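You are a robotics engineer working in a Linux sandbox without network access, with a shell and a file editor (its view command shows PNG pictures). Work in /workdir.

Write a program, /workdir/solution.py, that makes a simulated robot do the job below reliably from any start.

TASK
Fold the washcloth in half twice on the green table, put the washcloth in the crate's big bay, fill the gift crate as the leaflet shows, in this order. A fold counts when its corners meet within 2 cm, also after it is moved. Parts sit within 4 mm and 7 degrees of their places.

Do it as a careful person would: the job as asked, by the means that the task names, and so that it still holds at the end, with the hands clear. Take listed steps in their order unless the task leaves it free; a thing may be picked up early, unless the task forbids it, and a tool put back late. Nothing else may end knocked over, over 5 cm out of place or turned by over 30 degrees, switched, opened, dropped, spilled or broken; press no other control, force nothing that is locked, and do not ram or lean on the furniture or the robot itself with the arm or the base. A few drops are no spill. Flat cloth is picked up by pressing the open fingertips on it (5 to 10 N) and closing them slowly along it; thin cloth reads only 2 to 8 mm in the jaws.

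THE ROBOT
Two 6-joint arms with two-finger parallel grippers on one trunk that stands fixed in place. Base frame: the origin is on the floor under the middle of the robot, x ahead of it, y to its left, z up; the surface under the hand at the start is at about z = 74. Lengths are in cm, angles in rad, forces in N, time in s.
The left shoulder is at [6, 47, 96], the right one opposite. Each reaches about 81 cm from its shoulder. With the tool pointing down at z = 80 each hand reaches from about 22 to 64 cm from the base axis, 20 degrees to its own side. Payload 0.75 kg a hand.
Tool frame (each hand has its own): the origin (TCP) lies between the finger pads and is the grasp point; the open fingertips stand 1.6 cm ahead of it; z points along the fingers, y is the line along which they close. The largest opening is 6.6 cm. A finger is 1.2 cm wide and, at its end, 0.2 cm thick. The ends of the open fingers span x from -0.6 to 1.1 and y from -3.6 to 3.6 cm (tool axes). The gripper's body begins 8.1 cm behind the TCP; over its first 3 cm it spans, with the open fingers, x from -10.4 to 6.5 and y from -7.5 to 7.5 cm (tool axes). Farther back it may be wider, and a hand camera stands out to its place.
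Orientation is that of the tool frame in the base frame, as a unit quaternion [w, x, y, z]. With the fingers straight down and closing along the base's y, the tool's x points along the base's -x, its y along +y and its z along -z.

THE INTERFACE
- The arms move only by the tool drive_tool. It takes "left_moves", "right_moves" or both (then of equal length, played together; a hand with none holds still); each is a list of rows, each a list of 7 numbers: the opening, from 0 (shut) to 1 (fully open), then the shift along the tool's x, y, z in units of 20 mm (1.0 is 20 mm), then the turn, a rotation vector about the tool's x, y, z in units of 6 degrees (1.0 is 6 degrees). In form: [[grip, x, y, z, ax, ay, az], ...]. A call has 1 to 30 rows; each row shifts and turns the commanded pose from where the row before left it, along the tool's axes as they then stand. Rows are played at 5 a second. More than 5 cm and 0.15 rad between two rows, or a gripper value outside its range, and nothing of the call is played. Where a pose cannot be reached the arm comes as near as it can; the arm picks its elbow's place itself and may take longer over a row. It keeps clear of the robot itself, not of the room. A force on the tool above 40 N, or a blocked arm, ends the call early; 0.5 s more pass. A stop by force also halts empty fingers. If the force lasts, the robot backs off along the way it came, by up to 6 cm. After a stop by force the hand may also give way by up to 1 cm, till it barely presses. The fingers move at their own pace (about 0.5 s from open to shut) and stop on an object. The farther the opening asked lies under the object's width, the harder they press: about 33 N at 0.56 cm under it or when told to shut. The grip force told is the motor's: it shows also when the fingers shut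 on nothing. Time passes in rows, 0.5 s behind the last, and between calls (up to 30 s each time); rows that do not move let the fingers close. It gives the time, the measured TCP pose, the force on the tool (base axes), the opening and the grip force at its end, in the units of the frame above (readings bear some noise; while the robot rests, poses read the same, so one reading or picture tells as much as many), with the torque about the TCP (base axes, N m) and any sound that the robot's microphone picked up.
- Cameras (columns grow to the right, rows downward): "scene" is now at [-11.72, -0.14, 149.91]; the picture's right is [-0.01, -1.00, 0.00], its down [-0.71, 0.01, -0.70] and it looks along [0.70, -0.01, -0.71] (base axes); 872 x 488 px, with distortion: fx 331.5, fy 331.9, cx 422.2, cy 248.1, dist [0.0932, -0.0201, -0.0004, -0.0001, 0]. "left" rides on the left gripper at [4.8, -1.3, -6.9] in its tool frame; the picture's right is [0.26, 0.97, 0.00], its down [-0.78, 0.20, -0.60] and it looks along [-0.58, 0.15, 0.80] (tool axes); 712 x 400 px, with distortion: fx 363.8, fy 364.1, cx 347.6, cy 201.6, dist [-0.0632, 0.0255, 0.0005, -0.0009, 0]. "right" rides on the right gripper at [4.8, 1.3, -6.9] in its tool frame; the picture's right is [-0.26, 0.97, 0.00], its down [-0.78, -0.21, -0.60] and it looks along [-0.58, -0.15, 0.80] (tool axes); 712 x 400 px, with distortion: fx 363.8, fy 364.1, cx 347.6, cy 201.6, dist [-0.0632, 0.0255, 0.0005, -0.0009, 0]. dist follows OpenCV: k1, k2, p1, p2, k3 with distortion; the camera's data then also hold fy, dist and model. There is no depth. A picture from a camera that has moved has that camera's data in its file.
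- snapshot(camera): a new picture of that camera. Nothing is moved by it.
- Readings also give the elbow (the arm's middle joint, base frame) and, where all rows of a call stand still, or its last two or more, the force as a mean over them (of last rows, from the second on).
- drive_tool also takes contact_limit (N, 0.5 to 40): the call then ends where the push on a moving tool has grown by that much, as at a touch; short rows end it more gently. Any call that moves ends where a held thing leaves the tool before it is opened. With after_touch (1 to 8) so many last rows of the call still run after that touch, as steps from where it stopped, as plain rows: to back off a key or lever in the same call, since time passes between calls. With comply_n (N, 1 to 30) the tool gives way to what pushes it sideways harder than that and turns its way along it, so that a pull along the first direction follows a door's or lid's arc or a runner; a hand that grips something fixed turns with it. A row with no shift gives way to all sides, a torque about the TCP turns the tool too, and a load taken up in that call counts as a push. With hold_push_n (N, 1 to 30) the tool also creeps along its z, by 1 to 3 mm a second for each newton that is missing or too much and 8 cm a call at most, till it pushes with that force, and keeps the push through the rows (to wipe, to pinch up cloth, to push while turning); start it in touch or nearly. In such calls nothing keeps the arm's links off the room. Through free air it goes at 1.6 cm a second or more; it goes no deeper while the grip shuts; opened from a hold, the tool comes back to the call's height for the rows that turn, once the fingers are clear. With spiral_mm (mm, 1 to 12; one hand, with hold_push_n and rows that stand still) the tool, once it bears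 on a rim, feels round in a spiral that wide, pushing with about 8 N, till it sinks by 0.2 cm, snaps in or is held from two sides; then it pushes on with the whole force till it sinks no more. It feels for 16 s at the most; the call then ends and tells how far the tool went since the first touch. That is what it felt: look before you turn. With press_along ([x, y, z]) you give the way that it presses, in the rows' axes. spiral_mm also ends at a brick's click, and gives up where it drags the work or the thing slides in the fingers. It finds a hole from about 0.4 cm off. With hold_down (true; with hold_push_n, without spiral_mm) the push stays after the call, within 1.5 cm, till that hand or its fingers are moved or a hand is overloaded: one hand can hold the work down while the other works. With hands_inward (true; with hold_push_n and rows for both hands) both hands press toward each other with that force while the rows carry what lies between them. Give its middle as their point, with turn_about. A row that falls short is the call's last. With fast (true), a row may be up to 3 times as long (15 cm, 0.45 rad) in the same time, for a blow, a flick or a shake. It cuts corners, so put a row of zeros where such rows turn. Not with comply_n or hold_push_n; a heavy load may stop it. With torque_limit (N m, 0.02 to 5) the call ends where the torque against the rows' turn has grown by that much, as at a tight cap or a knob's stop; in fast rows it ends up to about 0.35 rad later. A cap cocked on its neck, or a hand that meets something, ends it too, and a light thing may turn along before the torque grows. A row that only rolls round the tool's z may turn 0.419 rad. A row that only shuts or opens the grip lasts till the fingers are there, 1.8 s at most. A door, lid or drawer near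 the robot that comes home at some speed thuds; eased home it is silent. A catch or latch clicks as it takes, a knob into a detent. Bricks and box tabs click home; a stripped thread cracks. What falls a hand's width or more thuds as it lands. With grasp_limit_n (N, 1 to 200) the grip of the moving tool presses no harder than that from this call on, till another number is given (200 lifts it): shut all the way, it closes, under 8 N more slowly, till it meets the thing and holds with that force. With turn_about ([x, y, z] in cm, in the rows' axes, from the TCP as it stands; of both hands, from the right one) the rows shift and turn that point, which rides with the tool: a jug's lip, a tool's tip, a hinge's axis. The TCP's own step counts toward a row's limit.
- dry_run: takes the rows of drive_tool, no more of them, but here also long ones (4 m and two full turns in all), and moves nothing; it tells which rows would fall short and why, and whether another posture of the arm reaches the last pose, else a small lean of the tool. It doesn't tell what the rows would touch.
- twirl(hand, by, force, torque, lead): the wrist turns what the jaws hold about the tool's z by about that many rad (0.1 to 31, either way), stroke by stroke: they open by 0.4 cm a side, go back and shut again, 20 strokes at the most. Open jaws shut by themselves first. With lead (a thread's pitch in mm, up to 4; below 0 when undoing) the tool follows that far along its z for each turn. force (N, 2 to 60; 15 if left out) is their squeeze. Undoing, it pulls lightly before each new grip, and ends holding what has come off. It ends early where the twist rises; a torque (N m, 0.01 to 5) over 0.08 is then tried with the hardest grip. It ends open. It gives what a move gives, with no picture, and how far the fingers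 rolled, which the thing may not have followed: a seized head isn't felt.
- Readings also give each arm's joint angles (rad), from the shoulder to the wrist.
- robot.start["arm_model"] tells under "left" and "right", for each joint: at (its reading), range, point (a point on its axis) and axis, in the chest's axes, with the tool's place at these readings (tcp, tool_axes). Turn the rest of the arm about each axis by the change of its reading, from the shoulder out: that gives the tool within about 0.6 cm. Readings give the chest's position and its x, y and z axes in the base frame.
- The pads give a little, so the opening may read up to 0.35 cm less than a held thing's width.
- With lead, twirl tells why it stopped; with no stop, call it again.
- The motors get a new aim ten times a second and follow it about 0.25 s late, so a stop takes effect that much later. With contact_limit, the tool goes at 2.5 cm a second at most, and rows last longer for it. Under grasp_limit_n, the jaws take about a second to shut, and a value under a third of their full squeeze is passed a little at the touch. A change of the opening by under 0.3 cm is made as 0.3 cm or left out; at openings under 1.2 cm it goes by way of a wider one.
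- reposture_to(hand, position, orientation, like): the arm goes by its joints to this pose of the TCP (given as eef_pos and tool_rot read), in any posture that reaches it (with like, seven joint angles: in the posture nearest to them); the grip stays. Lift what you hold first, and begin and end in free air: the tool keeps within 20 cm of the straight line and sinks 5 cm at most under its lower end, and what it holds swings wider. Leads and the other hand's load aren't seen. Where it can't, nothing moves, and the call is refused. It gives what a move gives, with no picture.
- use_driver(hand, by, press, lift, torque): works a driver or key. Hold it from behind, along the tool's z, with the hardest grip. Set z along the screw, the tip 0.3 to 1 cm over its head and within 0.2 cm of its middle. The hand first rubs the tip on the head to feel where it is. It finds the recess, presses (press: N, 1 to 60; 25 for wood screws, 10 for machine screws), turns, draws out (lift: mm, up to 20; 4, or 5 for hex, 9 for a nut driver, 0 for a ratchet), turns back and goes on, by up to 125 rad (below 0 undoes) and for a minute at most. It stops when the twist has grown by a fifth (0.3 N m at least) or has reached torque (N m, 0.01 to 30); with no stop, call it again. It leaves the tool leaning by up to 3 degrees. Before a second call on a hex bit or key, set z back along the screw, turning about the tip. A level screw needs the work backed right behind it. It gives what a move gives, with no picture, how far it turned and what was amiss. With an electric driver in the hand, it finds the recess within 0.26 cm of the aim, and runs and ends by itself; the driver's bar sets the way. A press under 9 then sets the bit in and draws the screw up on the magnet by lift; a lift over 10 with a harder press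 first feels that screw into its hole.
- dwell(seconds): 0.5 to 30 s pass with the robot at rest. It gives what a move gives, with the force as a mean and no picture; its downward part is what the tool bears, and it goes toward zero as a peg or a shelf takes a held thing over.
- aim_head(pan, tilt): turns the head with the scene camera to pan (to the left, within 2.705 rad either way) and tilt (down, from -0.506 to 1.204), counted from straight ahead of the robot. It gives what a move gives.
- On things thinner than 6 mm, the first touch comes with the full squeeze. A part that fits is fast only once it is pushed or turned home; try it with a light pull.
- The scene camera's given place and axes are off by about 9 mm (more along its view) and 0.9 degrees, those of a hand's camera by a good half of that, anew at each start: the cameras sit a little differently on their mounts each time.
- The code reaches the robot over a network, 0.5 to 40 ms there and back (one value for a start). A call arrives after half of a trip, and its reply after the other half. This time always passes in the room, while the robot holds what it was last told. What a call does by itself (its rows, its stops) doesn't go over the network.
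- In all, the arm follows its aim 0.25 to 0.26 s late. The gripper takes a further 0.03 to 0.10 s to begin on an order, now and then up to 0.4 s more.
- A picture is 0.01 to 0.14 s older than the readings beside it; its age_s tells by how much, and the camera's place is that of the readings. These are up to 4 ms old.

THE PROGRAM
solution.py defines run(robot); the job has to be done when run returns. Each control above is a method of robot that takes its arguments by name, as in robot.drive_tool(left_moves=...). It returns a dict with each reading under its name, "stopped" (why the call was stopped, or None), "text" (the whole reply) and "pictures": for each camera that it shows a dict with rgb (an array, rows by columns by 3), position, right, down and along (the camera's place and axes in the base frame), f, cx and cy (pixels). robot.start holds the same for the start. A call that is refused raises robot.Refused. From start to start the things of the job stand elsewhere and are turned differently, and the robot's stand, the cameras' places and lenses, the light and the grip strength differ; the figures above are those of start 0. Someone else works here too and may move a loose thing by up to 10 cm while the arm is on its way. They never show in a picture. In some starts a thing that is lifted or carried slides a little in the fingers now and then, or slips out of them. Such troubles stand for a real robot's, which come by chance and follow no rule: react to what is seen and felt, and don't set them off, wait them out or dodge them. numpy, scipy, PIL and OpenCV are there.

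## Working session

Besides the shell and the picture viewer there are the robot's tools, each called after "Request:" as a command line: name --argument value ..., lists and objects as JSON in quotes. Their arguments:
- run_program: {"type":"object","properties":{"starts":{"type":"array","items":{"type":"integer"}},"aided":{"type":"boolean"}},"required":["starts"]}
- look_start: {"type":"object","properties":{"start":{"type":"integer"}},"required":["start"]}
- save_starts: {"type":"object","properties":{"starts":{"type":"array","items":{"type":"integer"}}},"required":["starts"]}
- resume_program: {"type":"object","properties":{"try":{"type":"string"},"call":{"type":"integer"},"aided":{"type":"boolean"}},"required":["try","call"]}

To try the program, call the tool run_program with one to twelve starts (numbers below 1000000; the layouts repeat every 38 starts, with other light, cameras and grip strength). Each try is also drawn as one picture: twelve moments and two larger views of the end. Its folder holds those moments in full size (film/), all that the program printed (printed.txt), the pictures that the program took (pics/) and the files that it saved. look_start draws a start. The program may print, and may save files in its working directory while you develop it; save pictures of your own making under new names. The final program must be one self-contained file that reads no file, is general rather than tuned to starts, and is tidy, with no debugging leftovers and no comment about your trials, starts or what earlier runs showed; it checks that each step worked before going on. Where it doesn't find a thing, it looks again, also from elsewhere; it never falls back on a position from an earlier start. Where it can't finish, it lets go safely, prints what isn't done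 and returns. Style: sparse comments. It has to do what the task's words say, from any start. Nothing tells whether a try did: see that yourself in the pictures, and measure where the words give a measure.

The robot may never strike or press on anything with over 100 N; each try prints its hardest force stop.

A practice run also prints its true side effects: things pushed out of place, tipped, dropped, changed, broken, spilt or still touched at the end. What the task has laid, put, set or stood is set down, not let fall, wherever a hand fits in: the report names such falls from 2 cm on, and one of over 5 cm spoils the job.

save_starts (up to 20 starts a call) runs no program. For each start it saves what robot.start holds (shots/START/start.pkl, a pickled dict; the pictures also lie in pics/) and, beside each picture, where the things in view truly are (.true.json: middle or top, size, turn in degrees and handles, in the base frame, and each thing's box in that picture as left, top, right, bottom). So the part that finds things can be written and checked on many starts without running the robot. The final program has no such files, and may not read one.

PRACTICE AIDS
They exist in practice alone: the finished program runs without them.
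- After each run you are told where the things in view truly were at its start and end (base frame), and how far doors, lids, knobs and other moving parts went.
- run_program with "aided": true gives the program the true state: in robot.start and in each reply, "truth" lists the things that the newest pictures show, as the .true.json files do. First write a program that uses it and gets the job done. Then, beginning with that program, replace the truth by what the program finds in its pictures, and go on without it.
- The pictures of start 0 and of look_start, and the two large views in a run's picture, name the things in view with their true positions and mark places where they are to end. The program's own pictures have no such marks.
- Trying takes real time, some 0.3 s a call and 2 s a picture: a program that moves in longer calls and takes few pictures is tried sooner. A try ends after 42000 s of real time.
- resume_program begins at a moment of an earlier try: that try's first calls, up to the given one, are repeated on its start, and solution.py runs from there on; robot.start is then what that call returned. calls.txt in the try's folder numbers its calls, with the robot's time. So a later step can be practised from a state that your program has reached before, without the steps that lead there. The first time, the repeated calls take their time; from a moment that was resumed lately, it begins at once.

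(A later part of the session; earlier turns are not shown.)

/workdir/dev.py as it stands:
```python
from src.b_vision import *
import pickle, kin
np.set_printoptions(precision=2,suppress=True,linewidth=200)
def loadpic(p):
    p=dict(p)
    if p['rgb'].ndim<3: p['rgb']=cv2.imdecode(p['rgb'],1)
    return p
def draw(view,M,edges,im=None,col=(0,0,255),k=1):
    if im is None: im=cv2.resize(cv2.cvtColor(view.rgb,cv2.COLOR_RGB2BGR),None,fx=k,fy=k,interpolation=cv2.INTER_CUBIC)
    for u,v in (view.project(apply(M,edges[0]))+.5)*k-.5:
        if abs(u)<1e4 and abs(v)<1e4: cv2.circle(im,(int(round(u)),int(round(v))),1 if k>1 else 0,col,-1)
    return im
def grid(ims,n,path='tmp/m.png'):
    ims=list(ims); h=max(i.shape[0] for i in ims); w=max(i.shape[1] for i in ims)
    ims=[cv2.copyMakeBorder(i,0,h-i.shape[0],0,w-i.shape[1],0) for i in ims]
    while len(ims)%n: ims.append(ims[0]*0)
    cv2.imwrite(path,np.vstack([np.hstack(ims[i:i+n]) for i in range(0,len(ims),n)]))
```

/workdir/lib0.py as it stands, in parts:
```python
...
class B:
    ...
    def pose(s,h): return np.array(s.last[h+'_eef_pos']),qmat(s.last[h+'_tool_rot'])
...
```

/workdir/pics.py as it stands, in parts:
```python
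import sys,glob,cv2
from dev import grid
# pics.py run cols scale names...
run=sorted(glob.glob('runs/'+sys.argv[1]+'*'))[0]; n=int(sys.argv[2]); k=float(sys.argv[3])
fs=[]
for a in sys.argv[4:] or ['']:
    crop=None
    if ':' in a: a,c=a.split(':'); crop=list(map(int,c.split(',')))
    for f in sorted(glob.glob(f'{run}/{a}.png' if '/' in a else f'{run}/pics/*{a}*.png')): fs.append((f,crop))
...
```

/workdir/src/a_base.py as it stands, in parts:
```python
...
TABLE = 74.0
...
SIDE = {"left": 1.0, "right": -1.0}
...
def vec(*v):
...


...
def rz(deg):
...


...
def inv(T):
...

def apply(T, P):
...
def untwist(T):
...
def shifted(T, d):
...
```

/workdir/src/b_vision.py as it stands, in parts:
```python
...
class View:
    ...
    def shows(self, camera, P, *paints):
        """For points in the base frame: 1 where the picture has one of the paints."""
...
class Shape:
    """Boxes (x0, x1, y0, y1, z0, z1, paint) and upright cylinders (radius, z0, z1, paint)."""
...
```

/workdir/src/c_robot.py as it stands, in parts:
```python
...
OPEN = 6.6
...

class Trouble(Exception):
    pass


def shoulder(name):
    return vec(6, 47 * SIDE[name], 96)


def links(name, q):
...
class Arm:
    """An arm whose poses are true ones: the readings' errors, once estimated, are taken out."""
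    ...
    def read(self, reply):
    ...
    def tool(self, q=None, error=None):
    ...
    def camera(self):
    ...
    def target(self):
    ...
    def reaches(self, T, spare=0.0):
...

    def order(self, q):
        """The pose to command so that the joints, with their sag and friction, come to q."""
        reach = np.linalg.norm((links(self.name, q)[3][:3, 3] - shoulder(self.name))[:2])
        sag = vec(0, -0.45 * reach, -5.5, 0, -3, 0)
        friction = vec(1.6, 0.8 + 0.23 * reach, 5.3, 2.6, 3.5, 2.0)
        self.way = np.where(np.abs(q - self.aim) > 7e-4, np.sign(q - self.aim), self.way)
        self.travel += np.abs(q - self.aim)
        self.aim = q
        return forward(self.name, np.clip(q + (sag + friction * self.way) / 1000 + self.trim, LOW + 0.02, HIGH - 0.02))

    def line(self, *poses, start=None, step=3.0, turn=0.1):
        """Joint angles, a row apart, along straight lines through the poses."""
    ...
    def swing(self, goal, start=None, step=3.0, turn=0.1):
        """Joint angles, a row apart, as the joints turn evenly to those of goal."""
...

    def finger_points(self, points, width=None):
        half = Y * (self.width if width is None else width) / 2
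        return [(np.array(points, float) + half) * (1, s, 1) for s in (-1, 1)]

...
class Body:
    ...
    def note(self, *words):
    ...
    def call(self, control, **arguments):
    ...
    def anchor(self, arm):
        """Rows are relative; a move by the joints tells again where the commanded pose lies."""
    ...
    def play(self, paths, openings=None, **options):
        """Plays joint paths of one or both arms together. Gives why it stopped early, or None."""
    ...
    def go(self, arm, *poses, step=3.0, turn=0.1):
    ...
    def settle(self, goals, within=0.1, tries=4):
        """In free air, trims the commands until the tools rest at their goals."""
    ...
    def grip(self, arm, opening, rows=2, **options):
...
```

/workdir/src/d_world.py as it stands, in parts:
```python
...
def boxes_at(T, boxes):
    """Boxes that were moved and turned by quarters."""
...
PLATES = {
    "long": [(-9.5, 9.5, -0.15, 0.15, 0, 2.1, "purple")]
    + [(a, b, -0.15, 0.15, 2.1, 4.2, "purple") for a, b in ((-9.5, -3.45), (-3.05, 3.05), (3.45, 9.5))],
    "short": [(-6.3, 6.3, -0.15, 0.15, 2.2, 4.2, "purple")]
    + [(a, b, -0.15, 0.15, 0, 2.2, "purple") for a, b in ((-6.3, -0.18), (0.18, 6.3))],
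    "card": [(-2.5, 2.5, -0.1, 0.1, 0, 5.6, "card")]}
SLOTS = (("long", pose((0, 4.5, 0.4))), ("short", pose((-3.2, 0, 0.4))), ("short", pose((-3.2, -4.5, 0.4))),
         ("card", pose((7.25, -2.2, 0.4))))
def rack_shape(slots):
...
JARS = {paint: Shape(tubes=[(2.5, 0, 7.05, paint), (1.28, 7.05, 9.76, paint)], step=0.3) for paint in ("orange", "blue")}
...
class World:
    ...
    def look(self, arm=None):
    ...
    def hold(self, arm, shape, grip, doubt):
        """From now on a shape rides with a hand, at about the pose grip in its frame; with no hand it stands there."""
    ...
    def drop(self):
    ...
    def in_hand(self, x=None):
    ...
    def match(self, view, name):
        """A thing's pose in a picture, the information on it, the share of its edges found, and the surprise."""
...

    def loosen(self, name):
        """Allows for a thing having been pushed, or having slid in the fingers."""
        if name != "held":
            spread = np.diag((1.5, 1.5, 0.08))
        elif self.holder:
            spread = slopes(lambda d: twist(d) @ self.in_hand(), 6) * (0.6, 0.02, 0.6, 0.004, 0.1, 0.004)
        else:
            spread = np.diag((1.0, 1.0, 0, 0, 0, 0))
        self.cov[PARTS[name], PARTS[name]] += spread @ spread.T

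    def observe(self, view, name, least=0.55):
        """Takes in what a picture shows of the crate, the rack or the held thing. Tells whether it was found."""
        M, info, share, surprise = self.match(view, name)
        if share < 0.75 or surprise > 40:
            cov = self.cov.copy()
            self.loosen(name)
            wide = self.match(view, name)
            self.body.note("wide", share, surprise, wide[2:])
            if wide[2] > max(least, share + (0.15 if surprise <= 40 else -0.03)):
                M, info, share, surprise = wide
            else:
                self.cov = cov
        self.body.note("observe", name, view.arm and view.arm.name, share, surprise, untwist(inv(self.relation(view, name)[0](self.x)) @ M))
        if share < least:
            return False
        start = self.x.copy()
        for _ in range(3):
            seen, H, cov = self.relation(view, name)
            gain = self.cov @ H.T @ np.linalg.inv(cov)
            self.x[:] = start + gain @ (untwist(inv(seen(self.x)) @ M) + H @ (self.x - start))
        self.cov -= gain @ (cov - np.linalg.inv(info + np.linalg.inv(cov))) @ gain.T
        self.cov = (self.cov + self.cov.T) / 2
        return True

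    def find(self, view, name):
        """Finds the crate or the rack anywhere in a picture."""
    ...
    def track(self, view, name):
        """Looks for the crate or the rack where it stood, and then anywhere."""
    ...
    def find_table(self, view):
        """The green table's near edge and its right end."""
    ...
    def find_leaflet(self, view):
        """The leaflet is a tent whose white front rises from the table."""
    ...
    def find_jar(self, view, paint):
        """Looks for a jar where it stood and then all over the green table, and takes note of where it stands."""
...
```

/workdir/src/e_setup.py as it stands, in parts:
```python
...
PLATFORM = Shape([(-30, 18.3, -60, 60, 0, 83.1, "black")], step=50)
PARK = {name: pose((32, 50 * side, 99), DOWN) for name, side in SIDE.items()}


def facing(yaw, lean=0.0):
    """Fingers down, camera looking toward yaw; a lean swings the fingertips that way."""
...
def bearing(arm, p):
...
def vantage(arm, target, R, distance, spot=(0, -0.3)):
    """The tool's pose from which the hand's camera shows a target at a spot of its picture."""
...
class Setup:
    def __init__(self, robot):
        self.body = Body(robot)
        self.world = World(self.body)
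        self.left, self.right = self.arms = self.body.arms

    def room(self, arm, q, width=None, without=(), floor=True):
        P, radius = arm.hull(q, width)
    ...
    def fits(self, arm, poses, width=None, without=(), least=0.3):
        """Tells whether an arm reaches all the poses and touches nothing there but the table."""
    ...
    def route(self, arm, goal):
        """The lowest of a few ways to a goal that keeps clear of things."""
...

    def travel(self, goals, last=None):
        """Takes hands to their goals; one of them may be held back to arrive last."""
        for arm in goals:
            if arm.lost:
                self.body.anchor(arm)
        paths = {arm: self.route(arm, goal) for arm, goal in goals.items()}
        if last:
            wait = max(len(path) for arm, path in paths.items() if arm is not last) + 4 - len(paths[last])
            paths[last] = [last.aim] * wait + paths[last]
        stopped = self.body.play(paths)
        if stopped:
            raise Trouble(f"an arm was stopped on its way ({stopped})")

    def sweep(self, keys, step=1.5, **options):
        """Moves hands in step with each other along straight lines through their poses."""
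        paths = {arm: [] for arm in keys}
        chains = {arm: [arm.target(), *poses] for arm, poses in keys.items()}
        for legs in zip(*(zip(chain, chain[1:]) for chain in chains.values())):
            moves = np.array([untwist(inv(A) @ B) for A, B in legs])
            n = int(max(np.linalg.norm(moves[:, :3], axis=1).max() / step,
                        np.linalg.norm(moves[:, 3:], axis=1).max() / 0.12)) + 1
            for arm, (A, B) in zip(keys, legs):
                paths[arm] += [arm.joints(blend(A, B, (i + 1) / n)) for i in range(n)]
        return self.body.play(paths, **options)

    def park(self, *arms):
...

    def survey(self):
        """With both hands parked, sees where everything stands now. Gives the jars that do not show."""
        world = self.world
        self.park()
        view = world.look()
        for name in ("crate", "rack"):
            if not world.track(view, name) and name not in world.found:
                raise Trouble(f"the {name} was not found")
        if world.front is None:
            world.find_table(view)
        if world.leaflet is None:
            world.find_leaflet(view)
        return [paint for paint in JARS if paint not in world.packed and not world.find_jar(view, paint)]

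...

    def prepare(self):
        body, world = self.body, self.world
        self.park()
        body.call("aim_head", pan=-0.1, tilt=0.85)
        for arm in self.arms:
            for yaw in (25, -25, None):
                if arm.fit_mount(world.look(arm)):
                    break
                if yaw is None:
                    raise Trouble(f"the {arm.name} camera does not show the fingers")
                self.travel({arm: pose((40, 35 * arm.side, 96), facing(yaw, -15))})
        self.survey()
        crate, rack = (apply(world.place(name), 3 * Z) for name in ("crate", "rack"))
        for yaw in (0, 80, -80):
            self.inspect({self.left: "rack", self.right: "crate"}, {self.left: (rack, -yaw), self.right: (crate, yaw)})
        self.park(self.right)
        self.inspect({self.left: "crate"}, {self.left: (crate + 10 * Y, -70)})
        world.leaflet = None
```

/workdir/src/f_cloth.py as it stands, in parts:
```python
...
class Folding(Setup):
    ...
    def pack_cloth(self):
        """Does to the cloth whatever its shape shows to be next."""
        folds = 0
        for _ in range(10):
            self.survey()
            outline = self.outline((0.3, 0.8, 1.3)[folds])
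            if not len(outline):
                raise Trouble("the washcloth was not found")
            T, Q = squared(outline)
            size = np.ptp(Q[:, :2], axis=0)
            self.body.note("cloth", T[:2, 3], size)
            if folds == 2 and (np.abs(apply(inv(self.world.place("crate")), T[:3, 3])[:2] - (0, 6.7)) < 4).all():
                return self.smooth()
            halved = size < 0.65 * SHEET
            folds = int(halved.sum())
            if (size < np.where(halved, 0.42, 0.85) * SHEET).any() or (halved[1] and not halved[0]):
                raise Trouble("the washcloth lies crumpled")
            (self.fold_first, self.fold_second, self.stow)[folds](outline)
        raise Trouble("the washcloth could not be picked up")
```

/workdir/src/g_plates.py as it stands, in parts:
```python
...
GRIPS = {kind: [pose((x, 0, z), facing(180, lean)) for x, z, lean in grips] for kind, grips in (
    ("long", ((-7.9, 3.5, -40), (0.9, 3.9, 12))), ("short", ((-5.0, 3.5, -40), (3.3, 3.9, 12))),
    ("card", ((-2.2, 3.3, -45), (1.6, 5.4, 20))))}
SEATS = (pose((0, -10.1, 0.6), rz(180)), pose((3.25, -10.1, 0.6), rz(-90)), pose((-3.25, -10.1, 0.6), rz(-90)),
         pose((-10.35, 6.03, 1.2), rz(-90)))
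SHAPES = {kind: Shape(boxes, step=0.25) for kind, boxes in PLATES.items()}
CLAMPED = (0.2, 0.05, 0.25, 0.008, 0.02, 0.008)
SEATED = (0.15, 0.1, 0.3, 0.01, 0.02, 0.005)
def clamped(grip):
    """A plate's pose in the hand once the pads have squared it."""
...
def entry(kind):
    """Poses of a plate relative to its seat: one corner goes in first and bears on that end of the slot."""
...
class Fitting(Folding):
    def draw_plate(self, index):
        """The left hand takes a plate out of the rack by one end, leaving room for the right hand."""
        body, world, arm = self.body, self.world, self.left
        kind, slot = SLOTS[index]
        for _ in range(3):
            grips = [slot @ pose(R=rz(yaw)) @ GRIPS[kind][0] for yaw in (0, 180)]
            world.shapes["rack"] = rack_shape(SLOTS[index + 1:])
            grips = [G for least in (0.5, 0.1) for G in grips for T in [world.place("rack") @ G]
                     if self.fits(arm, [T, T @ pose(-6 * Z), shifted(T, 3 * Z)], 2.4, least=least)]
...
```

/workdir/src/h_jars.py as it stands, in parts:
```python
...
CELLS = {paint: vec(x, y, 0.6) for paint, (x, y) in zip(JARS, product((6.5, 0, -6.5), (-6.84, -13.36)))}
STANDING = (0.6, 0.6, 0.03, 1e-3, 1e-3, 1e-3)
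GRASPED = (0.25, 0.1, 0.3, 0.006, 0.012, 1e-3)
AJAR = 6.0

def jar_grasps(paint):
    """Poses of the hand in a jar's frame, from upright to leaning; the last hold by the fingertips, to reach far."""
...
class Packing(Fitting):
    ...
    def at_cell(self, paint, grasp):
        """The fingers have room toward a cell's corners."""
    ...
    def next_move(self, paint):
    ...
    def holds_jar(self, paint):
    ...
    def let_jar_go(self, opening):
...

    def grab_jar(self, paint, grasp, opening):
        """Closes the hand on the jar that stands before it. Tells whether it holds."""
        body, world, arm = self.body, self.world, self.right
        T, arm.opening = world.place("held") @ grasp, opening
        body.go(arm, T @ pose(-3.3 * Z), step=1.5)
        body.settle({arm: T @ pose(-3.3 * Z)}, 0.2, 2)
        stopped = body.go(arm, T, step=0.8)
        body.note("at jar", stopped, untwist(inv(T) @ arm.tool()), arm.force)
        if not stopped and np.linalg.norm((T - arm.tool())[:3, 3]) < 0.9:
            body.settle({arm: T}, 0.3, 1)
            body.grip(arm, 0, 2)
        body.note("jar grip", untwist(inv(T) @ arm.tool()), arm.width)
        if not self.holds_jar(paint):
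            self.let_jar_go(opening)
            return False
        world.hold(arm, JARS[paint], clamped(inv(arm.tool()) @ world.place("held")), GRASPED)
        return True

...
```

```bash
cd /workdir
cat > ed.py <<'E'
def sub(f,a,b):
    f='src/'+f if not f.startswith(('src/','/')) and f[1]=='_' else f
    s=open(f).read(); assert s.count(a)==1,(f,a[:60],s.count(a)); open(f,'w').write(s.replace(a,b))
def between(f,a,z,b):
    f='src/'+f if f[1]=='_' else f
    s=open(f).read(); i=s.index(a); j=s.index(z,i) if z else len(s); open(f,'w').write(s[:i]+b+s[j:])
E
python3 - <<'E'
from ed import *
sub('c_robot.py','''class Trouble(Exception):
    pass
''','''class Trouble(Exception):
    pass


class Slip(Trouble):
    pass
''')
sub('c_robot.py','''    def order(self, q):
        """The pose to command so that the joints, with their sag and friction, come to q."""
        reach = np.linalg.norm((links(self.name, q)[3][:3, 3] - shoulder(self.name))[:2])
''','''    def stretch(self, q):
        return np.linalg.norm((links(self.name, q)[3][:3, 3] - shoulder(self.name))[:2])

    def order(self, q):
        """The pose to command so that the joints, with their sag and friction, come to q."""
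        reach = self.stretch(q)
''')
sub('c_robot.py','''    def finger_points(self''','''    def eased(self, path):
        """Far out, the shoulder stalls unless it rises slowly."""
        rows = []
        for a, b in zip([self.aim, *path], path):
            n = int(max(0, a[1] - b[1]) / np.interp(self.stretch(a), (48, 53, 56), (0.15, 0.04, 0.018))) + 1
            rows += list(np.linspace(a, b, n + 1)[1:])
        return rows

    def finger_points(self''')
between('e_setup.py','    def travel(self','    def sweep(','''    def travel(self, goals, last=None):
        """Takes hands to their goals; one of them may be held back to arrive last."""
        for _ in range(3):
            for arm in goals:
                if arm.lost:
                    self.body.anchor(arm)
            paths = {arm: arm.eased(self.route(arm, goal)) for arm, goal in goals.items()}
            if last:
                wait = max(len(path) for arm, path in paths.items() if arm is not last) + 4 - len(paths[last])
                paths[last] = [last.aim] * wait + paths[last]
            stopped = self.body.play(paths)
            if not stopped:
                return
            if "left the tool" in stopped:
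                raise Slip("something has slipped out of the fingers")
            self.body.play({arm: arm.swing(arm.aim + (0, -0.07, -0.03, 0, 0.1, 0), step=0.9) for arm in goals})
        raise Trouble(f"an arm was stopped on its way ({stopped})")

''')
between('e_setup.py','    def survey(self','    def prepare(','''    def gaze(self, pan):
        if pan != self.pan:
            self.pan = pan
            self.body.call("aim_head", pan=pan, tilt=0.85)

    def overlook(self, arm, target, yaw, distance=30):
        """A pose from which a hand's camera shows a target, or None."""
        poses = (vantage(arm, target, facing(yaw, lean), distance) for lean in range(0, 60, 5))
        return next((T for T in poses if arm.reaches(T)), None)

    def other_views(self):
        """Pictures from ever more places, for something that did not show."""
        for arm, x, y in ((self.right, 66, -45), (self.right, 64, -18), (self.right, 40, -33), (self.left, 45, 33),
                          (self.left, 58, 8)):
            T = self.overlook(arm, vec(x, y, TABLE + 3), bearing(arm, (x, y)), 36)
            if T is not None:
                self.park(*(other for other in self.arms if other is not arm))
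                self.travel({arm: T})
                yield self.world.look(arm)
        self.park()
        for pan in (*PANS[1:], PANS[0]):
            self.gaze(pan)
            yield self.world.look()

    def survey(self):
        """With both hands parked, sees where everything stands now. Gives the jars that do not show."""
        world = self.world
        self.park()
        self.gaze(PANS[0])
        view = world.look()
        lost = [name for name in ("crate", "rack") if not world.track(view, name) and name not in world.found]
        if world.front is None:
            world.find_table(view)
        if world.leaflet is None:
            world.find_leaflet(view)
        missing = [paint for paint in JARS if paint not in world.packed and not world.find_jar(view, paint)]
        for name in lost:
            if not any(world.find(view, name) for view in self.other_views()):
                raise Trouble(f"the {name} was not found")
        return missing

    def inspect(self, views):
        """Lets hands look at the crate or the rack: views gives each a name, a target and a heading."""
        goals = {arm: self.overlook(arm, target, yaw) for arm, (_, target, yaw) in views.items()}
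        goals = {arm: T for arm, T in goals.items() if T is not None}
        if goals:
            self.travel(goals)
        for arm in goals:
            self.world.observe(self.world.look(arm), views[arm][0])

''')
sub('e_setup.py','''        body, world = self.body, self.world
        self.park()
        body.call("aim_head", pan=-0.1, tilt=0.85)
''','''        """Finds the things, and learns from several views how far the cameras and arms are off."""
        world = self.world
        self.park()
''')
sub('e_setup.py','''self.inspect({self.left: "rack", self.right: "crate"}, {self.left: (rack, -yaw), self.right: (crate, yaw)})''','''self.inspect({self.left: ("rack", rack, -yaw), self.right: ("crate", crate, yaw)})''')
sub('e_setup.py','''self.inspect({self.left: "crate"}, {self.left: (crate + 10 * Y, -70)})''','''self.inspect({self.left: ("crate", crate + 10 * Y, -70)})''')
sub('e_setup.py','''for name, side in SIDE.items()}
''','''for name, side in SIDE.items()}
PANS = (-0.1, 0.3, -0.5)
''')
sub('e_setup.py','''        self.left, self.right = self.arms = self.body.arms
''','''        self.left, self.right = self.arms = self.body.arms
        self.pan = None
''')
sub('f_cloth.py','''            outline = self.outline((0.3, 0.8, 1.3)[folds])
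            if not len(outline):
                raise Trouble("the washcloth was not found")
''','''            for pan in PANS:
                self.gaze(pan)
                outline = self.outline((0.3, 0.8, 1.3)[folds])
                if len(outline):
                    break
            else:
                raise Trouble("the washcloth was not found")
''')

between('h_jars.py','    def grab_jar(',None,'''    def stands_at(self, frame, within):
        """Tells whether the hand's camera shows the jar where the hand is going for it."""
        world = self.world
        return world.observe(world.look(self.right), "held") and np.linalg.norm((world.place("held") - frame)[:2, 3]) < within

    def grab_jar(self, paint, grasp, opening):
        """Closes the hand on the jar that stands before it. Tells whether it holds."""
        body, world, arm = self.body, self.world, self.right
        frame, arm.opening = world.place("held"), opening
        near = frame @ grasp @ pose(-3.3 * Z)
        body.go(arm, near, step=1.5)
        body.settle({arm: near}, 0.2, 2)
        if self.stands_at(frame, 0.6):
            T = world.place("held") @ grasp
            stopped = body.go(arm, T, step=0.8)
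            body.note("at jar", stopped, untwist(inv(T) @ arm.tool()), arm.force)
            if not stopped and np.linalg.norm((T - arm.tool())[:3, 3]) < 0.9:
                body.settle({arm: T}, 0.3, 1)
                body.grip(arm, 0, 2)
            body.note("jar grip", untwist(inv(T) @ arm.tool()), arm.width)
        if not self.holds_jar(paint):
            self.let_jar_go(opening)
            return False
        world.hold(arm, JARS[paint], clamped(inv(arm.tool()) @ world.place("held")), GRASPED)
        return True

    def stand_jar(self, paint, goal, opening):
        """Lowers the held jar to its goal and lets go. Tells whether it got there."""
        body, world, arm = self.body, self.world, self.right
        T = goal @ inv(world.in_hand())
        stopped = body.play({arm: arm.line(shifted(T, 0.5 * Z), step=0.5)}, contact_limit=18)
        body.note("low", stopped, untwist(inv(T) @ arm.tool()), arm.force)
        if arm.tool()[2, 3] > T[2, 3] + 2:
            return False
        body.settle({arm: shifted(T, 0.5 * Z)}, 0.12, 3)
        stopped = body.play({arm: arm.line(shifted(T, -0.15 * Z), step=0.25)}, contact_limit=18)
        body.note("down", stopped, untwist(inv(T) @ arm.tool()), arm.force, self.truth())
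        world.hold(None, JARS[paint], goal, STANDING)
        self.let_jar_go(opening)
        return True

    def carry_jar(self, paint, goal, height):
        """Takes the held jar to a height over its goal and sees how it sits in the fingers."""
        world, arm = self.world, self.right
        if self.holds_jar(paint):
            self.travel({arm: shifted(goal @ inv(world.in_hand()), height * Z)})
        if not self.holds_jar(paint):
            raise Slip(f"the {paint} jar has slipped")
        view = world.look(arm)
        world.observe(view, "held")
        return view

    def seat_jar(self, paint, seat):
        """Takes the held jar to its cell and stands it there. Tells whether it went in."""
        body, world, arm = self.body, self.world, self.right
        for _ in range(4):
            goal = world.place("crate") @ seat
            if not world.observe(self.carry_jar(paint, goal, 6.5), "crate", 0.45):
                world.track(world.look(), "crate")
            if np.linalg.norm((world.place("crate") @ seat - goal)[:3, 3]) > 1.5:
                continue
            above = world.place("crate") @ shifted(seat, 5.3 * Z) @ inv(world.in_hand())
            body.go(arm, above, step=0.6)
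            body.settle({arm: above}, 0.15, 2)
            body.note("hover", self.truth())
            if self.holds_jar(paint) and self.stand_jar(paint, world.place("crate") @ seat, AJAR):
                return True
            if self.holds_jar(paint):
                body.go(arm, shifted(arm.target(), (above[2, 3] + 1 - arm.target()[2, 3]) * Z), step=0.8)
        return False

    def put_back(self, paint, frame):
        """Stands the jar where it came from; a bottle that has slipped may hang by its cap."""
        body, world, arm = self.body, self.world, self.right
        if arm.width > 1:
            if not self.holds_jar(paint):
                world.hold(arm, JARS[paint], inv(arm.tool()) @ shifted(world.place("held"), -3.5 * Z), SLIPPED)
                world.observe(world.look(arm), "held")
                body.note("caught", self.truth())
            if np.linalg.norm((world.place("held") - frame)[:2, 3]) > 2:
                body.go(arm, shifted(arm.target(), 4 * Z), step=1.0)
                self.travel({arm: shifted(frame @ inv(world.in_hand()), 3 * Z)})
            if self.stand_jar(paint, frame, OPEN):
                return
            if arm.width > 1:
                raise Trouble(f"the {paint} jar cannot be set down")
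        world.drop()
        body.grip(arm, OPEN)
        body.go(arm, shifted(arm.target(), 4 * Z), step=1.0)

    def centre_jar(self, paint, grasp, seat):
        """Looks at the jar in its cell and sets it again while it is off the middle."""
        world, arm = self.world, self.right
        for again in (True, True, False):
            view = world.look(arm)
            world.observe(view, "crate", 0.45)
            if not world.observe(view, "held") and not world.observe(world.look(), "held"):
                return
            place = (inv(world.place("crate")) @ world.place("held"))[:3, 3]
            miss = np.linalg.norm((place - CELLS[paint])[:2])
            self.body.note("placed", place - CELLS[paint], self.truth())
            if miss < (0.27 if again else 0.4):
                world.packed[paint] = place
                return
            if again and self.grab_jar(paint, grasp, AJAR):
                self.stand_jar(paint, world.place("crate") @ seat, AJAR)

    def move_jar(self, paint, grasp, frame, goal):
        body, world, arm = self.body, self.world, self.right
        seat, arm.opening = inv(world.place("crate")) @ goal, OPEN
        self.travel({arm: frame @ grasp @ pose(-7 * Z)})
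        del world.jars[paint]
        world.hold(None, JARS[paint], frame, STANDING)
        taken = self.stands_at(frame, 1.5) and self.grab_jar(paint, grasp, OPEN)
        spot = vec(*world.place("held")[:2, 3], TABLE)
        try:
            if taken:
                body.go(arm, shifted(arm.target(), 1.5 * Z), shifted(arm.target(), 5 * Z), step=1.0)
                body.note("lifted", arm.width, self.truth())
                if seat[2, 3] < 0.3:
                    self.carry_jar(paint, goal, 3)
                    if self.stand_jar(paint, goal, OPEN):
                        world.jars[paint] = goal[:3, 3]
                        return
                elif self.seat_jar(paint, seat):
                    return self.centre_jar(paint, grasp, seat)
        except Slip:
            pass
        if taken:
            self.put_back(paint, pose(spot, frame[:3, :3]))
        world.jars[paint] = spot

    def in_cell(self, paint):
        """Looks for a jar in its cell, and centres it if it is there."""
        world, arm = self.world, self.right
        grasp = jar_grasps(paint)[2]
        goal = self.at_cell(paint, grasp)[1]
        if goal is not None:
            self.travel({arm: goal @ grasp @ pose(-7 * Z)})
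            world.hold(None, JARS[paint], goal, STANDING)
            self.centre_jar(paint, grasp, inv(world.place("crate")) @ goal)
            world.drop()
        return paint in world.packed

    def pack_jar(self, paint):
        world = self.world
        for _ in range(10):
            if paint in self.survey():
                if world.shows_in_crate(paint, CELLS[paint]) and self.in_cell(paint):
                    world.jars.pop(paint, None)
                    return
                if not any(world.find_jar(view, paint) for view in self.other_views()):
                    raise Trouble(f"the {paint} jar was not found standing")
            self.move_jar(*self.next_move(paint))
            world.drop()
            if paint in world.packed:
                return
        raise Trouble(f"the {paint} jar could not be put in its cell")
''')
sub('h_jars.py','AJAR = 6.0','SLIPPED = (0.6, 0.1, 0.8, 0.006, 0.1, 1e-3)\nAJAR = 6.0')
sub('h_jars.py','''                if world.shows_in_crate(paint, CELLS[paint]) and self.in_cell(paint):
''','''                if self.in_cell(paint):
''')
sub('h_jars.py','''        grasp = jar_grasps(paint)[2]
        goal = self.at_cell(paint, grasp)[1]
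        if goal is not None:
''','''        view, grasp = world.look(), jar_grasps(paint)[2]
        goal = self.at_cell(paint, grasp)[1]
        if goal is not None and view.shows(world.camera(view), apply(goal, [Z * JARS[paint].tubes[0][2]]), paint)[0] > 0.5:
''')
E
grep -n "def clamped" -A5 src/g_plates.py
```

```text
16:def clamped(grip):
17-    """A plate's pose in the hand once the pads have squared it."""
18-    R = rexp(np.cross(grip[:3, 1], Y * np.sign(grip[1, 1]))) @ grip[:3, :3]
19-    return pose(grip[:3, 3] * (1, 0, 1), R)
20-
21-
```

```bash
cd /workdir && python3 - <<'E'
from ed import *
between('g_plates.py','    def draw_plate(',None,'''    def holds_plate(self, arm, kind):
        return -0.17 < arm.width - 2 * PLATES[kind][0][3] < 0.15

    def draw_plate(self, index):
        """The left hand takes a plate out of the rack by one end, leaving room for the right hand."""
        body, world, arm = self.body, self.world, self.left
        kind, slot = SLOTS[index]
        for _ in range(4):
            grips = [slot @ pose(R=rz(yaw)) @ GRIPS[kind][0] for yaw in (0, 180)]
            world.shapes["rack"] = rack_shape(SLOTS[index + 1:])
            grips = [G for least in (0.5, 0.1) for G in grips for T in [world.place("rack") @ G]
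                     if self.fits(arm, [T, T @ pose(-6 * Z), shifted(T, 3 * Z)], 2.4, least=least)]
            world.shapes["rack"] = rack_shape(SLOTS[index:])
            if not grips:
                raise Trouble("the rack is out of reach")
            arm.opening, planned = 4.5, world.place("rack") @ grips[0]
            self.travel({arm: planned @ pose(-6 * Z)})
            if not world.observe(world.look(arm), "rack"):
                self.survey()
            elif np.linalg.norm((world.place("rack") @ grips[0] - planned)[:3, 3]) < 1:
                break
        else:
            raise Trouble("the rack does not stay in sight")
        T, arm.opening = world.place("rack") @ grips[0], 2.2
        body.go(arm, T @ pose(-3 * Z), T, step=1.0)
        body.settle({arm: T}, 0.15, 2)
        body.grip(arm, 0, 3)
        body.note("left grip", untwist(inv(T) @ arm.tool()), arm.width)
        world.hold(arm, SHAPES[kind], clamped(inv(arm.tool()) @ T @ inv(GRIPS[kind][0])), CLAMPED)
        world.shapes["rack"] = rack_shape(SLOTS[index + 1:])
        out = arm.line(shifted(T, 1.5 * Z), step=0.5)
        if self.holds_plate(arm, kind):
            body.play({arm: out + arm.line(shifted(T, 5 * Z), start=out[-1], step=2.0)})
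        body.note("drawn", arm.width, self.truth())
        return self.holds_plate(arm, kind)

    def hand_over(self, kind):
        body, world, left, right = self.body, self.world, self.left, self.right
        grip = GRIPS[kind][1]
        meeting = pose((34, 0, 80), rz(-90)) @ pose(-grip[0, 3] * X)
        for _ in range(3):
            right.opening = 4.5
            self.travel({left: meeting @ inv(world.in_hand()), right: meeting @ grip @ pose(-6 * Z)}, last=right)
            if not any([world.observe(world.look(arm), "held", 0.45) for arm in (None, right)]):
                return False
            if self.plate_off(meeting) > 1.5:
                continue
            T, right.opening = world.place("held") @ grip, 2.2
            stopped = body.go(right, T @ pose(-3 * Z), T, step=1.0)
            if not stopped:
                body.settle({right: T}, 0.15, 2)
                body.grip(right, 0, 3)
            body.note("right grip", stopped, untwist(inv(T) @ right.tool()), right.width, self.truth())
            if self.holds_plate(right, kind):
                world.hold(right, SHAPES[kind], clamped(inv(right.tool()) @ world.place("held")), CLAMPED)
                self.back_off(left, 2.4)
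                return True
            self.back_off(right, 2.4)
        return False

    def back_off(self, arm, opening):
        away = arm.line(arm.target() @ pose(-7 * Z), step=1.8)
        self.body.play({arm: [arm.aim] * 2 + away}, {arm: [opening]})

    def plate_off(self, T):
        """How far the held or standing plate is from a pose, at the worst of its points."""
        P = self.world.shapes["held"].P
        return np.linalg.norm(apply(inv(T) @ self.world.place("held"), P) - P, axis=1).max()

    def watch(self, *views):
        """Takes in what pictures show of the crate and the plate. Tells whether both were found."""
        found = [[self.world.observe(view, name, 0.45) for name in ("crate", "held")] for view in views]
        return np.any(found, 0).all()

    def insert(self, kind, seat):
        """Lowers the held plate into its slot. Tells whether it is in."""
        body, world, arm = self.body, self.world, self.right

        def poses():
            return [world.place("crate") @ seat @ T @ inv(world.in_hand()) for T in entry(kind)]

        for _ in range(5):
            above = shifted(poses()[0], 1.0 * Z)
            self.travel({arm: above, self.left: PARK["left"]})
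            view = world.look()
            if not self.holds_plate(arm, kind):
                return False
            if not self.watch(view, world.look(arm)):
                world.track(view, "crate")
                continue
            body.note("hover", self.truth())
            way = poses()
            if np.linalg.norm((way[0] - above)[:3, 3]) > 2.5:
                continue
            body.go(arm, way[0], step=0.5)
            body.settle({arm: way[0]}, 0.1)
            stopped = body.play({arm: arm.line(*way[1:-1], step=0.35, turn=0.03)})
            body.note("entry", stopped, untwist(inv(way[-2]) @ arm.tool()), arm.force)
            stopped = stopped or body.play({arm: arm.line(way[-1], step=0.4)}, contact_limit=18)
            found = self.watch(world.look(arm), world.look())
            off = self.plate_off(world.place("crate") @ seat)
            body.note("seat", stopped, found, untwist(inv(way[-1]) @ arm.tool()), arm.force, off, self.truth())
            if off < 0.9:
                return True
            body.go(arm, shifted(arm.target(), (above[2, 3] - arm.target()[2, 3]) * Z), step=0.7)
        raise Trouble(f"the {kind} plate does not go in")

    def stands_in(self, kind, T, *arms):
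        """Tells whether the cameras show a plate standing free at a pose."""
        self.world.hold(None, SHAPES[kind], T, SEATED)
        seen = any(self.world.observe(self.world.look(arm), "held", 0.45) for arm in arms)
        self.body.note("stands", seen, self.plate_off(T), self.truth())
        return seen and self.plate_off(T) < 0.6

    def pack_plate(self, index):
        world = self.world
        (kind, slot), seat = SLOTS[index], SEATS[index]
        for _ in range(4):
            try:
                inserted = self.draw_plate(index) and self.hand_over(kind) and self.insert(kind, seat)
            except Slip:
                inserted = False
            if not inserted and world.holder and self.holds_plate(world.holder, kind):
                raise Trouble(f"the {kind} plate does not show in the hand")
            arm = world.holder
            world.drop()
            self.back_off(arm, 1.4)
            if arm is self.right and self.stands_in(kind, world.place("crate") @ seat, arm, None):
                world.drop()
                world.shapes["crate"] = Shape(world.shapes["crate"].boxes + boxes_at(seat, PLATES[kind]))
                return
            self.park()
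            if not self.stands_in(kind, world.place("rack") @ slot, None):
                raise Trouble(f"the {kind} plate has fallen")
            world.drop()
        raise Trouble(f"the {kind} plate could not be taken from the rack")
''')
sub('d_world.py','''    def loosen(self, name):''','''    def loosen(self, name, times):''')
sub('d_world.py','''+= spread @ spread.T''','''+= times ** 2 * spread @ spread.T''')
between('d_world.py','''        if share < 0.75 or surprise > 40:''','''        self.body.note("observe"''','''        for times, enough in ((1, 0.75), (3, least if self.holder and name == "held" else 0)):
            if share >= enough and (surprise <= 40 or times > 1):
                break
            cov = self.cov.copy()
            self.loosen(name, times)
            wide = self.match(view, name)
            self.body.note("wide", times, share, surprise, wide[2:])
            if wide[2] > max(least, share + (0.15 if surprise <= 40 else -0.03)):
                M, info, share, surprise = wide
            else:
                self.cov = cov
''')
E
grep -E "seated|seat |drawn|grip|observe held" runs/037*/log.txt | grep -v jar | cut -c1-110 | awk '{print}' | head -70
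```

```text
050 drawn [ 0.11  2.5   0.    0.    0.   -0.05] 1.18 -15.68 0.00 15.09
078 left grip [-0.02  0.08  0.04 -0.    0.   -0.  ] 0.21
079 drawn 0.21
081 observe held None 0.88 1.16 [-0.    0.11 -0.2   0.01 -0.01 -0.  ]
082 observe held right 0.71 0.60 [ 0.02 -0.2  -0.15 -0.    0.    0.  ]
084 right grip None [ 0.01 -0.07 -0.03  0.   -0.    0.  ] 0.21 (true [-3.9 31.6  7. ] est [-3.83 31.56  6.83] 
088 observe held None 0.85 2.25 [-0.11  0.18  0.31  0.01  0.01  0.  ]
088 observe held right 0.69 1.82 [ 0.03  0.01 -0.07  0.   -0.01 -0.01]
097 observe held right 0.75 0.10 [ 0.01  0.01 -0.    0.   -0.    0.  ]
097 observe held None 0.48 0.25 [-0.05  0.02  0.03  0.   -0.    0.  ]
097 seat None True [-0.15 -0.01 -0.06 -0.01 -0.   -0.  ] [-0.5 -1.1  1.6] 0.12 (true [  0.  -10.1   2.8] est [
099 observe held right 0.66 0.28 [ 0.03  0.05 -0.12  0.   -0.01  0.  ]
099 seated True 0.18 (true [  0.  -10.1   2.7] est [ -0.04 -10.15   2.59] yaw -180.00 -180.00 tilt 0 0.30 crat
105 left grip [-0.04 -0.01  0.17 -0.   -0.    0.  ] 0.21
106 drawn 0.21
108 observe held None 0.87 0.60 [-0.06 -0.05 -0.14  0.   -0.    0.  ]
109 observe held right 0.73 0.21 [ 0.07  0.03 -0.05  0.   -0.    0.  ]
112 right grip None [ 0.1  -0.01 -0.02  0.    0.   -0.  ] 0.21 (true [-4.1 33.7  7.5] est [-3.94 33.71  7.56] 
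116 observe held None 0.81 1.61 [ 0.11 -0.08 -0.09 -0.   -0.02  0.01]
116 observe held right 0.90 5.79 [-0.04  0.02  0.02  0.   -0.01 -0.01]
125 observe held right 0.73 0.84 [-0.2   0.03  0.21 -0.    0.07 -0.  ]
125 observe held None 0.76 4.79 [ 0.27 -0.07 -0.29  0.   -0.05 -0.01]
125 seat None True [-0.19 -0.07 -0.17  0.01 -0.01  0.  ] [-1.4  0.6 13.8] 0.33 (true [  3.3 -10.    2.7] est [
127 observe held right 0.62 0.80 [ 0.01  0.08  0.01 -0.    0.   -0.  ]
127 seated True 0.10 (true [  3.3 -10.    2.7] est [  3.31 -10.12   2.71] yaw -90.00 -90.20 tilt 0 0.20 crate 
133 left grip [ 0.01  0.05  0.01 -0.   -0.   -0.  ] 0.21
134 drawn 0.21
136 observe held None 0.95 0.49 [-0.05  0.01  0.01  0.   -0.01  0.  ]
137 observe held right 0.98 0.64 [-0.05 -0.1  -0.02  0.    0.    0.  ]
141 right grip None [-0.06 -0.1   0.04  0.01 -0.   -0.  ] 0.21 (true [-3.8 33.4  8.1] est [-3.68 33.41  8.12] 
145 observe held None 0.78 0.13 [ 0.04  0.02  0.01  0.   -0.    0.  ]
145 observe held right 0.88 0.80 [ 0.06  0.01 -0.06  0.   -0.   -0.  ]
152 observe held right 0.82 1.37 [ 0.02 -0.   -0.01 -0.    0.   -0.  ]
152 observe held None 0.93 3.54 [0.1  0.03 0.18 0.   0.01 0.  ]
152 seat stopped in row 6 (right hand): the force on the tool changed by as much as was asked; the commanded p
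157 observe held None 0.91 1.90 [-0.12  0.05  0.01  0.    0.01 -0.01]
157 observe held right 0.75 1.69 [-0.02  0.   -0.01 -0.   -0.   -0.  ]
165 observe held right 0.69 0.55 [-0.13 -0.01  0.02 -0.    0.03  0.  ]
165 observe held None 0.77 0.45 [ 0.1   0.04  0.02  0.   -0.01 -0.  ]
165 seat None True [-0.15 -0.18 -0.25  0.    0.   -0.  ] [-3.5 -0.9 16.5] 0.40 (true [ -3.  -10.1   2.8] est [
167 observe held right 0.58 1.56 [ 0.    0.18  0.05 -0.   -0.    0.  ]
167 seated True 0.19 (true [ -3.  -10.    2.7] est [ -3.09 -10.1    2.75] yaw -90.00 -89.90 tilt 0 0.20 crate 
171 observe held right 0.83 0.60 [ 0.06  0.11  0.1   0.   -0.01 -0.  ]
180 observe held right 0.79 0.17 [ 0.03 -0.07  0.03 -0.01  0.   -0.  ]
188 observe held right 0.76 0.13 [-0.15  0.04  0.01  0.    0.01 -0.  ]
192 observe held right 0.79 0.92 [-0.03  0.14  0.11  0.01 -0.01 -0.  ]
200 observe held right 0.91 1.30 [ 0.27 -0.06 -0.2  -0.   -0.01 -0.  ]
210 observe held right 0.86 2.62 [-0.09 -0.13  0.12 -0.    0.01 -0.  ]
214 observe held right 0.91 12.55 [-0.83 -4.06 -0.07 -0.   -0.01 -0.  ]
223 observe held right 0.83 2.06 [ 0.15 -0.05 -0.18  0.    0.02 -0.  ]
231 observe held right 0.81 0.30 [ 0.1   0.02  0.09  0.01 -0.01 -0.  ]
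241 observe held right 0.94 0.30 [ 0.23  0.11 -0.05  0.   -0.01  0.  ]
258 observe held right 0.91 2.90 [-0.01 -0.05 -0.2  -0.    0.03  0.  ]
266 observe held right 0.89 0.19 [-0.1   0.01  0.09  0.    0.01  0.  ]
276 observe held right 0.88 2.79 [-0.28  0.02 -0.1  -0.01  0.03  0.  ]
280 observe held right 0.98 0.08 [ 0.03 -0.09  0.02 -0.    0.01 -0.  ]
288 observe held right 0.99 0.17 [ 0.02 -0.04  0.05 -0.01  0.    0.  ]
298 observe held right 0.99 0.26 [ 0.04  0.05 -0.01  0.    0.01  0.  ]
302 observe held right 0.78 4.29 [ 0.17 -0.15 -0.26 -0.02  0.02  0.  ]
310 observe held right 0.79 1.25 [ 0.2  -0.18 -0.   -0.02 -0.02 -0.  ]
319 observe held right 0.79 1.80 [-0.27  0.25 -0.04  0.    0.03 -0.  ]
323 left grip [ 0.03 -0.14  0.04  0.   -0.    0.  ] 0.11
324 drawn 0.10
326 observe held None 0.97 3.94 [-0.13 -0.1  -0.25  0.    0.04 -0.  ]
327 observe held right 0.98 0.86 [ 0.04  0.12 -0.14 -0.    0.01  0.  ]
330 right grip None [-0.04  0.   -0.1  -0.   -0.   -0.  ] 0.10 (true [-3.7 31.6  8.6] est [-3.57 31.56  8.6 ] 
334 observe held None 0.61 0.54 [ 0.02 -0.07  0.02 -0.01  0.01 -0.  ]
334 observe held right 0.92 1.55 [-0.09  0.02  0.06  0.    0.   -0.01]
341 observe held right 0.62 7.01 [-1.61 -0.06  1.08 -0.    0.11 -0.  ]
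341 observe held None 0.63 3.87 [ 1.32 -0.04 -0.72 -0.   -0.09  0.  ]
```

```bash
cd /workdir && awk '$1>=325 && $1<=360' runs/037*/log.txt | cut -c1-230; cat runs/037*/printed.txt | tail -3; python3 pics.py 037 3 3 363_scene:440,250,600,360 371_scene:440,250,600,360 374_scene:440,250,600,360 381_scene:440,250,600,360 356_scene:330,250,490,360
```

```text
326 observe held None 0.97 3.94 [-0.13 -0.1  -0.25  0.    0.04 -0.  ]
327 observe held right 0.98 0.86 [ 0.04  0.12 -0.14 -0.    0.01  0.  ]
330 right grip None [-0.04  0.   -0.1  -0.   -0.   -0.  ] 0.10 (true [-3.7 31.6  8.6] est [-3.57 31.56  8.6 ] yaw -90.00 -89.90 tilt 4 2.50 crate [ 38.4 -30. ])
334 observe crate None 0.97 0.15 [ 0.01  0.   -0.01 -0.    0.    0.  ]
334 wide 0.61 0.54 (0.56 0.69)
334 observe held None 0.61 0.54 [ 0.02 -0.07  0.02 -0.01  0.01 -0.  ]
334 observe crate right 1.00 3.59 [-0.03 -0.2   0.01 -0.   -0.   -0.  ]
334 observe held right 0.92 1.55 [-0.09  0.02  0.06  0.    0.   -0.01]
334 hover (true [-10.6   5.8  10.3] est [-10.64   5.81  10.37] yaw -90.00 -90.60 tilt 13 12.40 crate [ 38.4 -30. ])
338 entry None [ 0.01  0.01 -0.14 -0.01  0.01  0.  ] [-1.9  0.   2.4]
341 observe crate right 0.98 1.25 [ 0.08 -0.09  0.05 -0.   -0.    0.  ]
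341 wide 0.24 0.02 (0.62 7.01)
341 observe held right 0.62 7.01 [-1.61 -0.06  1.08 -0.    0.11 -0.  ]
341 observe crate None 0.98 0.26 [ 0.03  0.01 -0.01 -0.   -0.    0.  ]
341 wide 0.21 0.75 (0.63 3.87)
341 observe held None 0.63 3.87 [ 1.32 -0.04 -0.72 -0.   -0.09  0.  ]
341 seat None True [-0.04 -0.   -0.15 -0.01  0.    0.  ] [-2.5 -1.2  2.5] 0.96 (true [-10.3   6.    4.6] est [-10.36   6.35   4.84] yaw -90.00 -90.00 tilt 1 1.10 crate [ 38.4 -30. ])
345 observe crate None 0.96 0.12 [ 0.02  0.01 -0.01 -0.   -0.    0.  ]
345 wide 0.74 4.01 (0.82 1.50)
345 observe held None 0.74 4.01 [ 0.23 -0.28 -0.1  -0.01 -0.01  0.  ]
345 observe crate right 0.92 6.35 [-0.17 -0.1  -0.1  -0.    0.    0.01]
345 observe held right 0.86 1.99 [ 0.05  0.06 -0.12  0.   -0.   -0.  ]
345 hover (true [-10.5   5.3  10. ] est [-10.53   5.37  10.  ] yaw -90.00 -89.90 tilt 11 11.20 crate [ 38.4 -30. ])
348 entry None [ 0.1   0.14  0.13 -0.    0.   -0.  ] [ 0.8 -0.3  1.4]
351 observe crate right 0.96 1.58 [ 0.05 -0.04  0.06 -0.   -0.    0.  ]
351 wide 0.24 0.19 (0.40 4.28)
351 observe held right 0.24 0.19 [-0.    0.02 -0.01  0.    0.   -0.  ]
351 observe crate None 0.98 0.26 [ 0.02  0.   -0.   -0.   -0.    0.  ]
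351 wide 0.71 0.53 (0.75 0.15)
351 observe held None 0.71 0.53 [ 0.02  0.06  0.05  0.   -0.    0.  ]
351 seat None True [ 0.    0.06  0.16 -0.   -0.   -0.01] [ 0.7 -0.2  2.5] 0.34 (true [-10.4   6.    4.4] est [-10.39   6.07   4.33] yaw -89.00 -89.60 tilt 0 0.10 crate [ 38.4 -30. ])
353 observe crate right 1.00 1.11 [ 0.11 -0.07  0.06 -0.   -0.   -0.  ]
353 wide 0.68 0.39 (0.69 0.31)
353 observe held right 0.68 0.39 [ 0.02 -0.04  0.04 -0.    0.    0.  ]
353 seated True 0.06 (true [-10.4   6.    4. ] est [-10.38   6.02   4.04] yaw -90.00 -89.80 tilt 0 0.00 crate [ 38.4 -30. ])
353 DONE the gift card 503.10
353 CHECKPOINT s11 call 353
354 DONE clearing the hands 507.00
354 CHECKPOINT s12 call 354
TROUBLE the pink jar an arm was stopped on its way (stopped in row 6 (right hand): the arm was blocked; the commanded pose is now the measured one)
5
```

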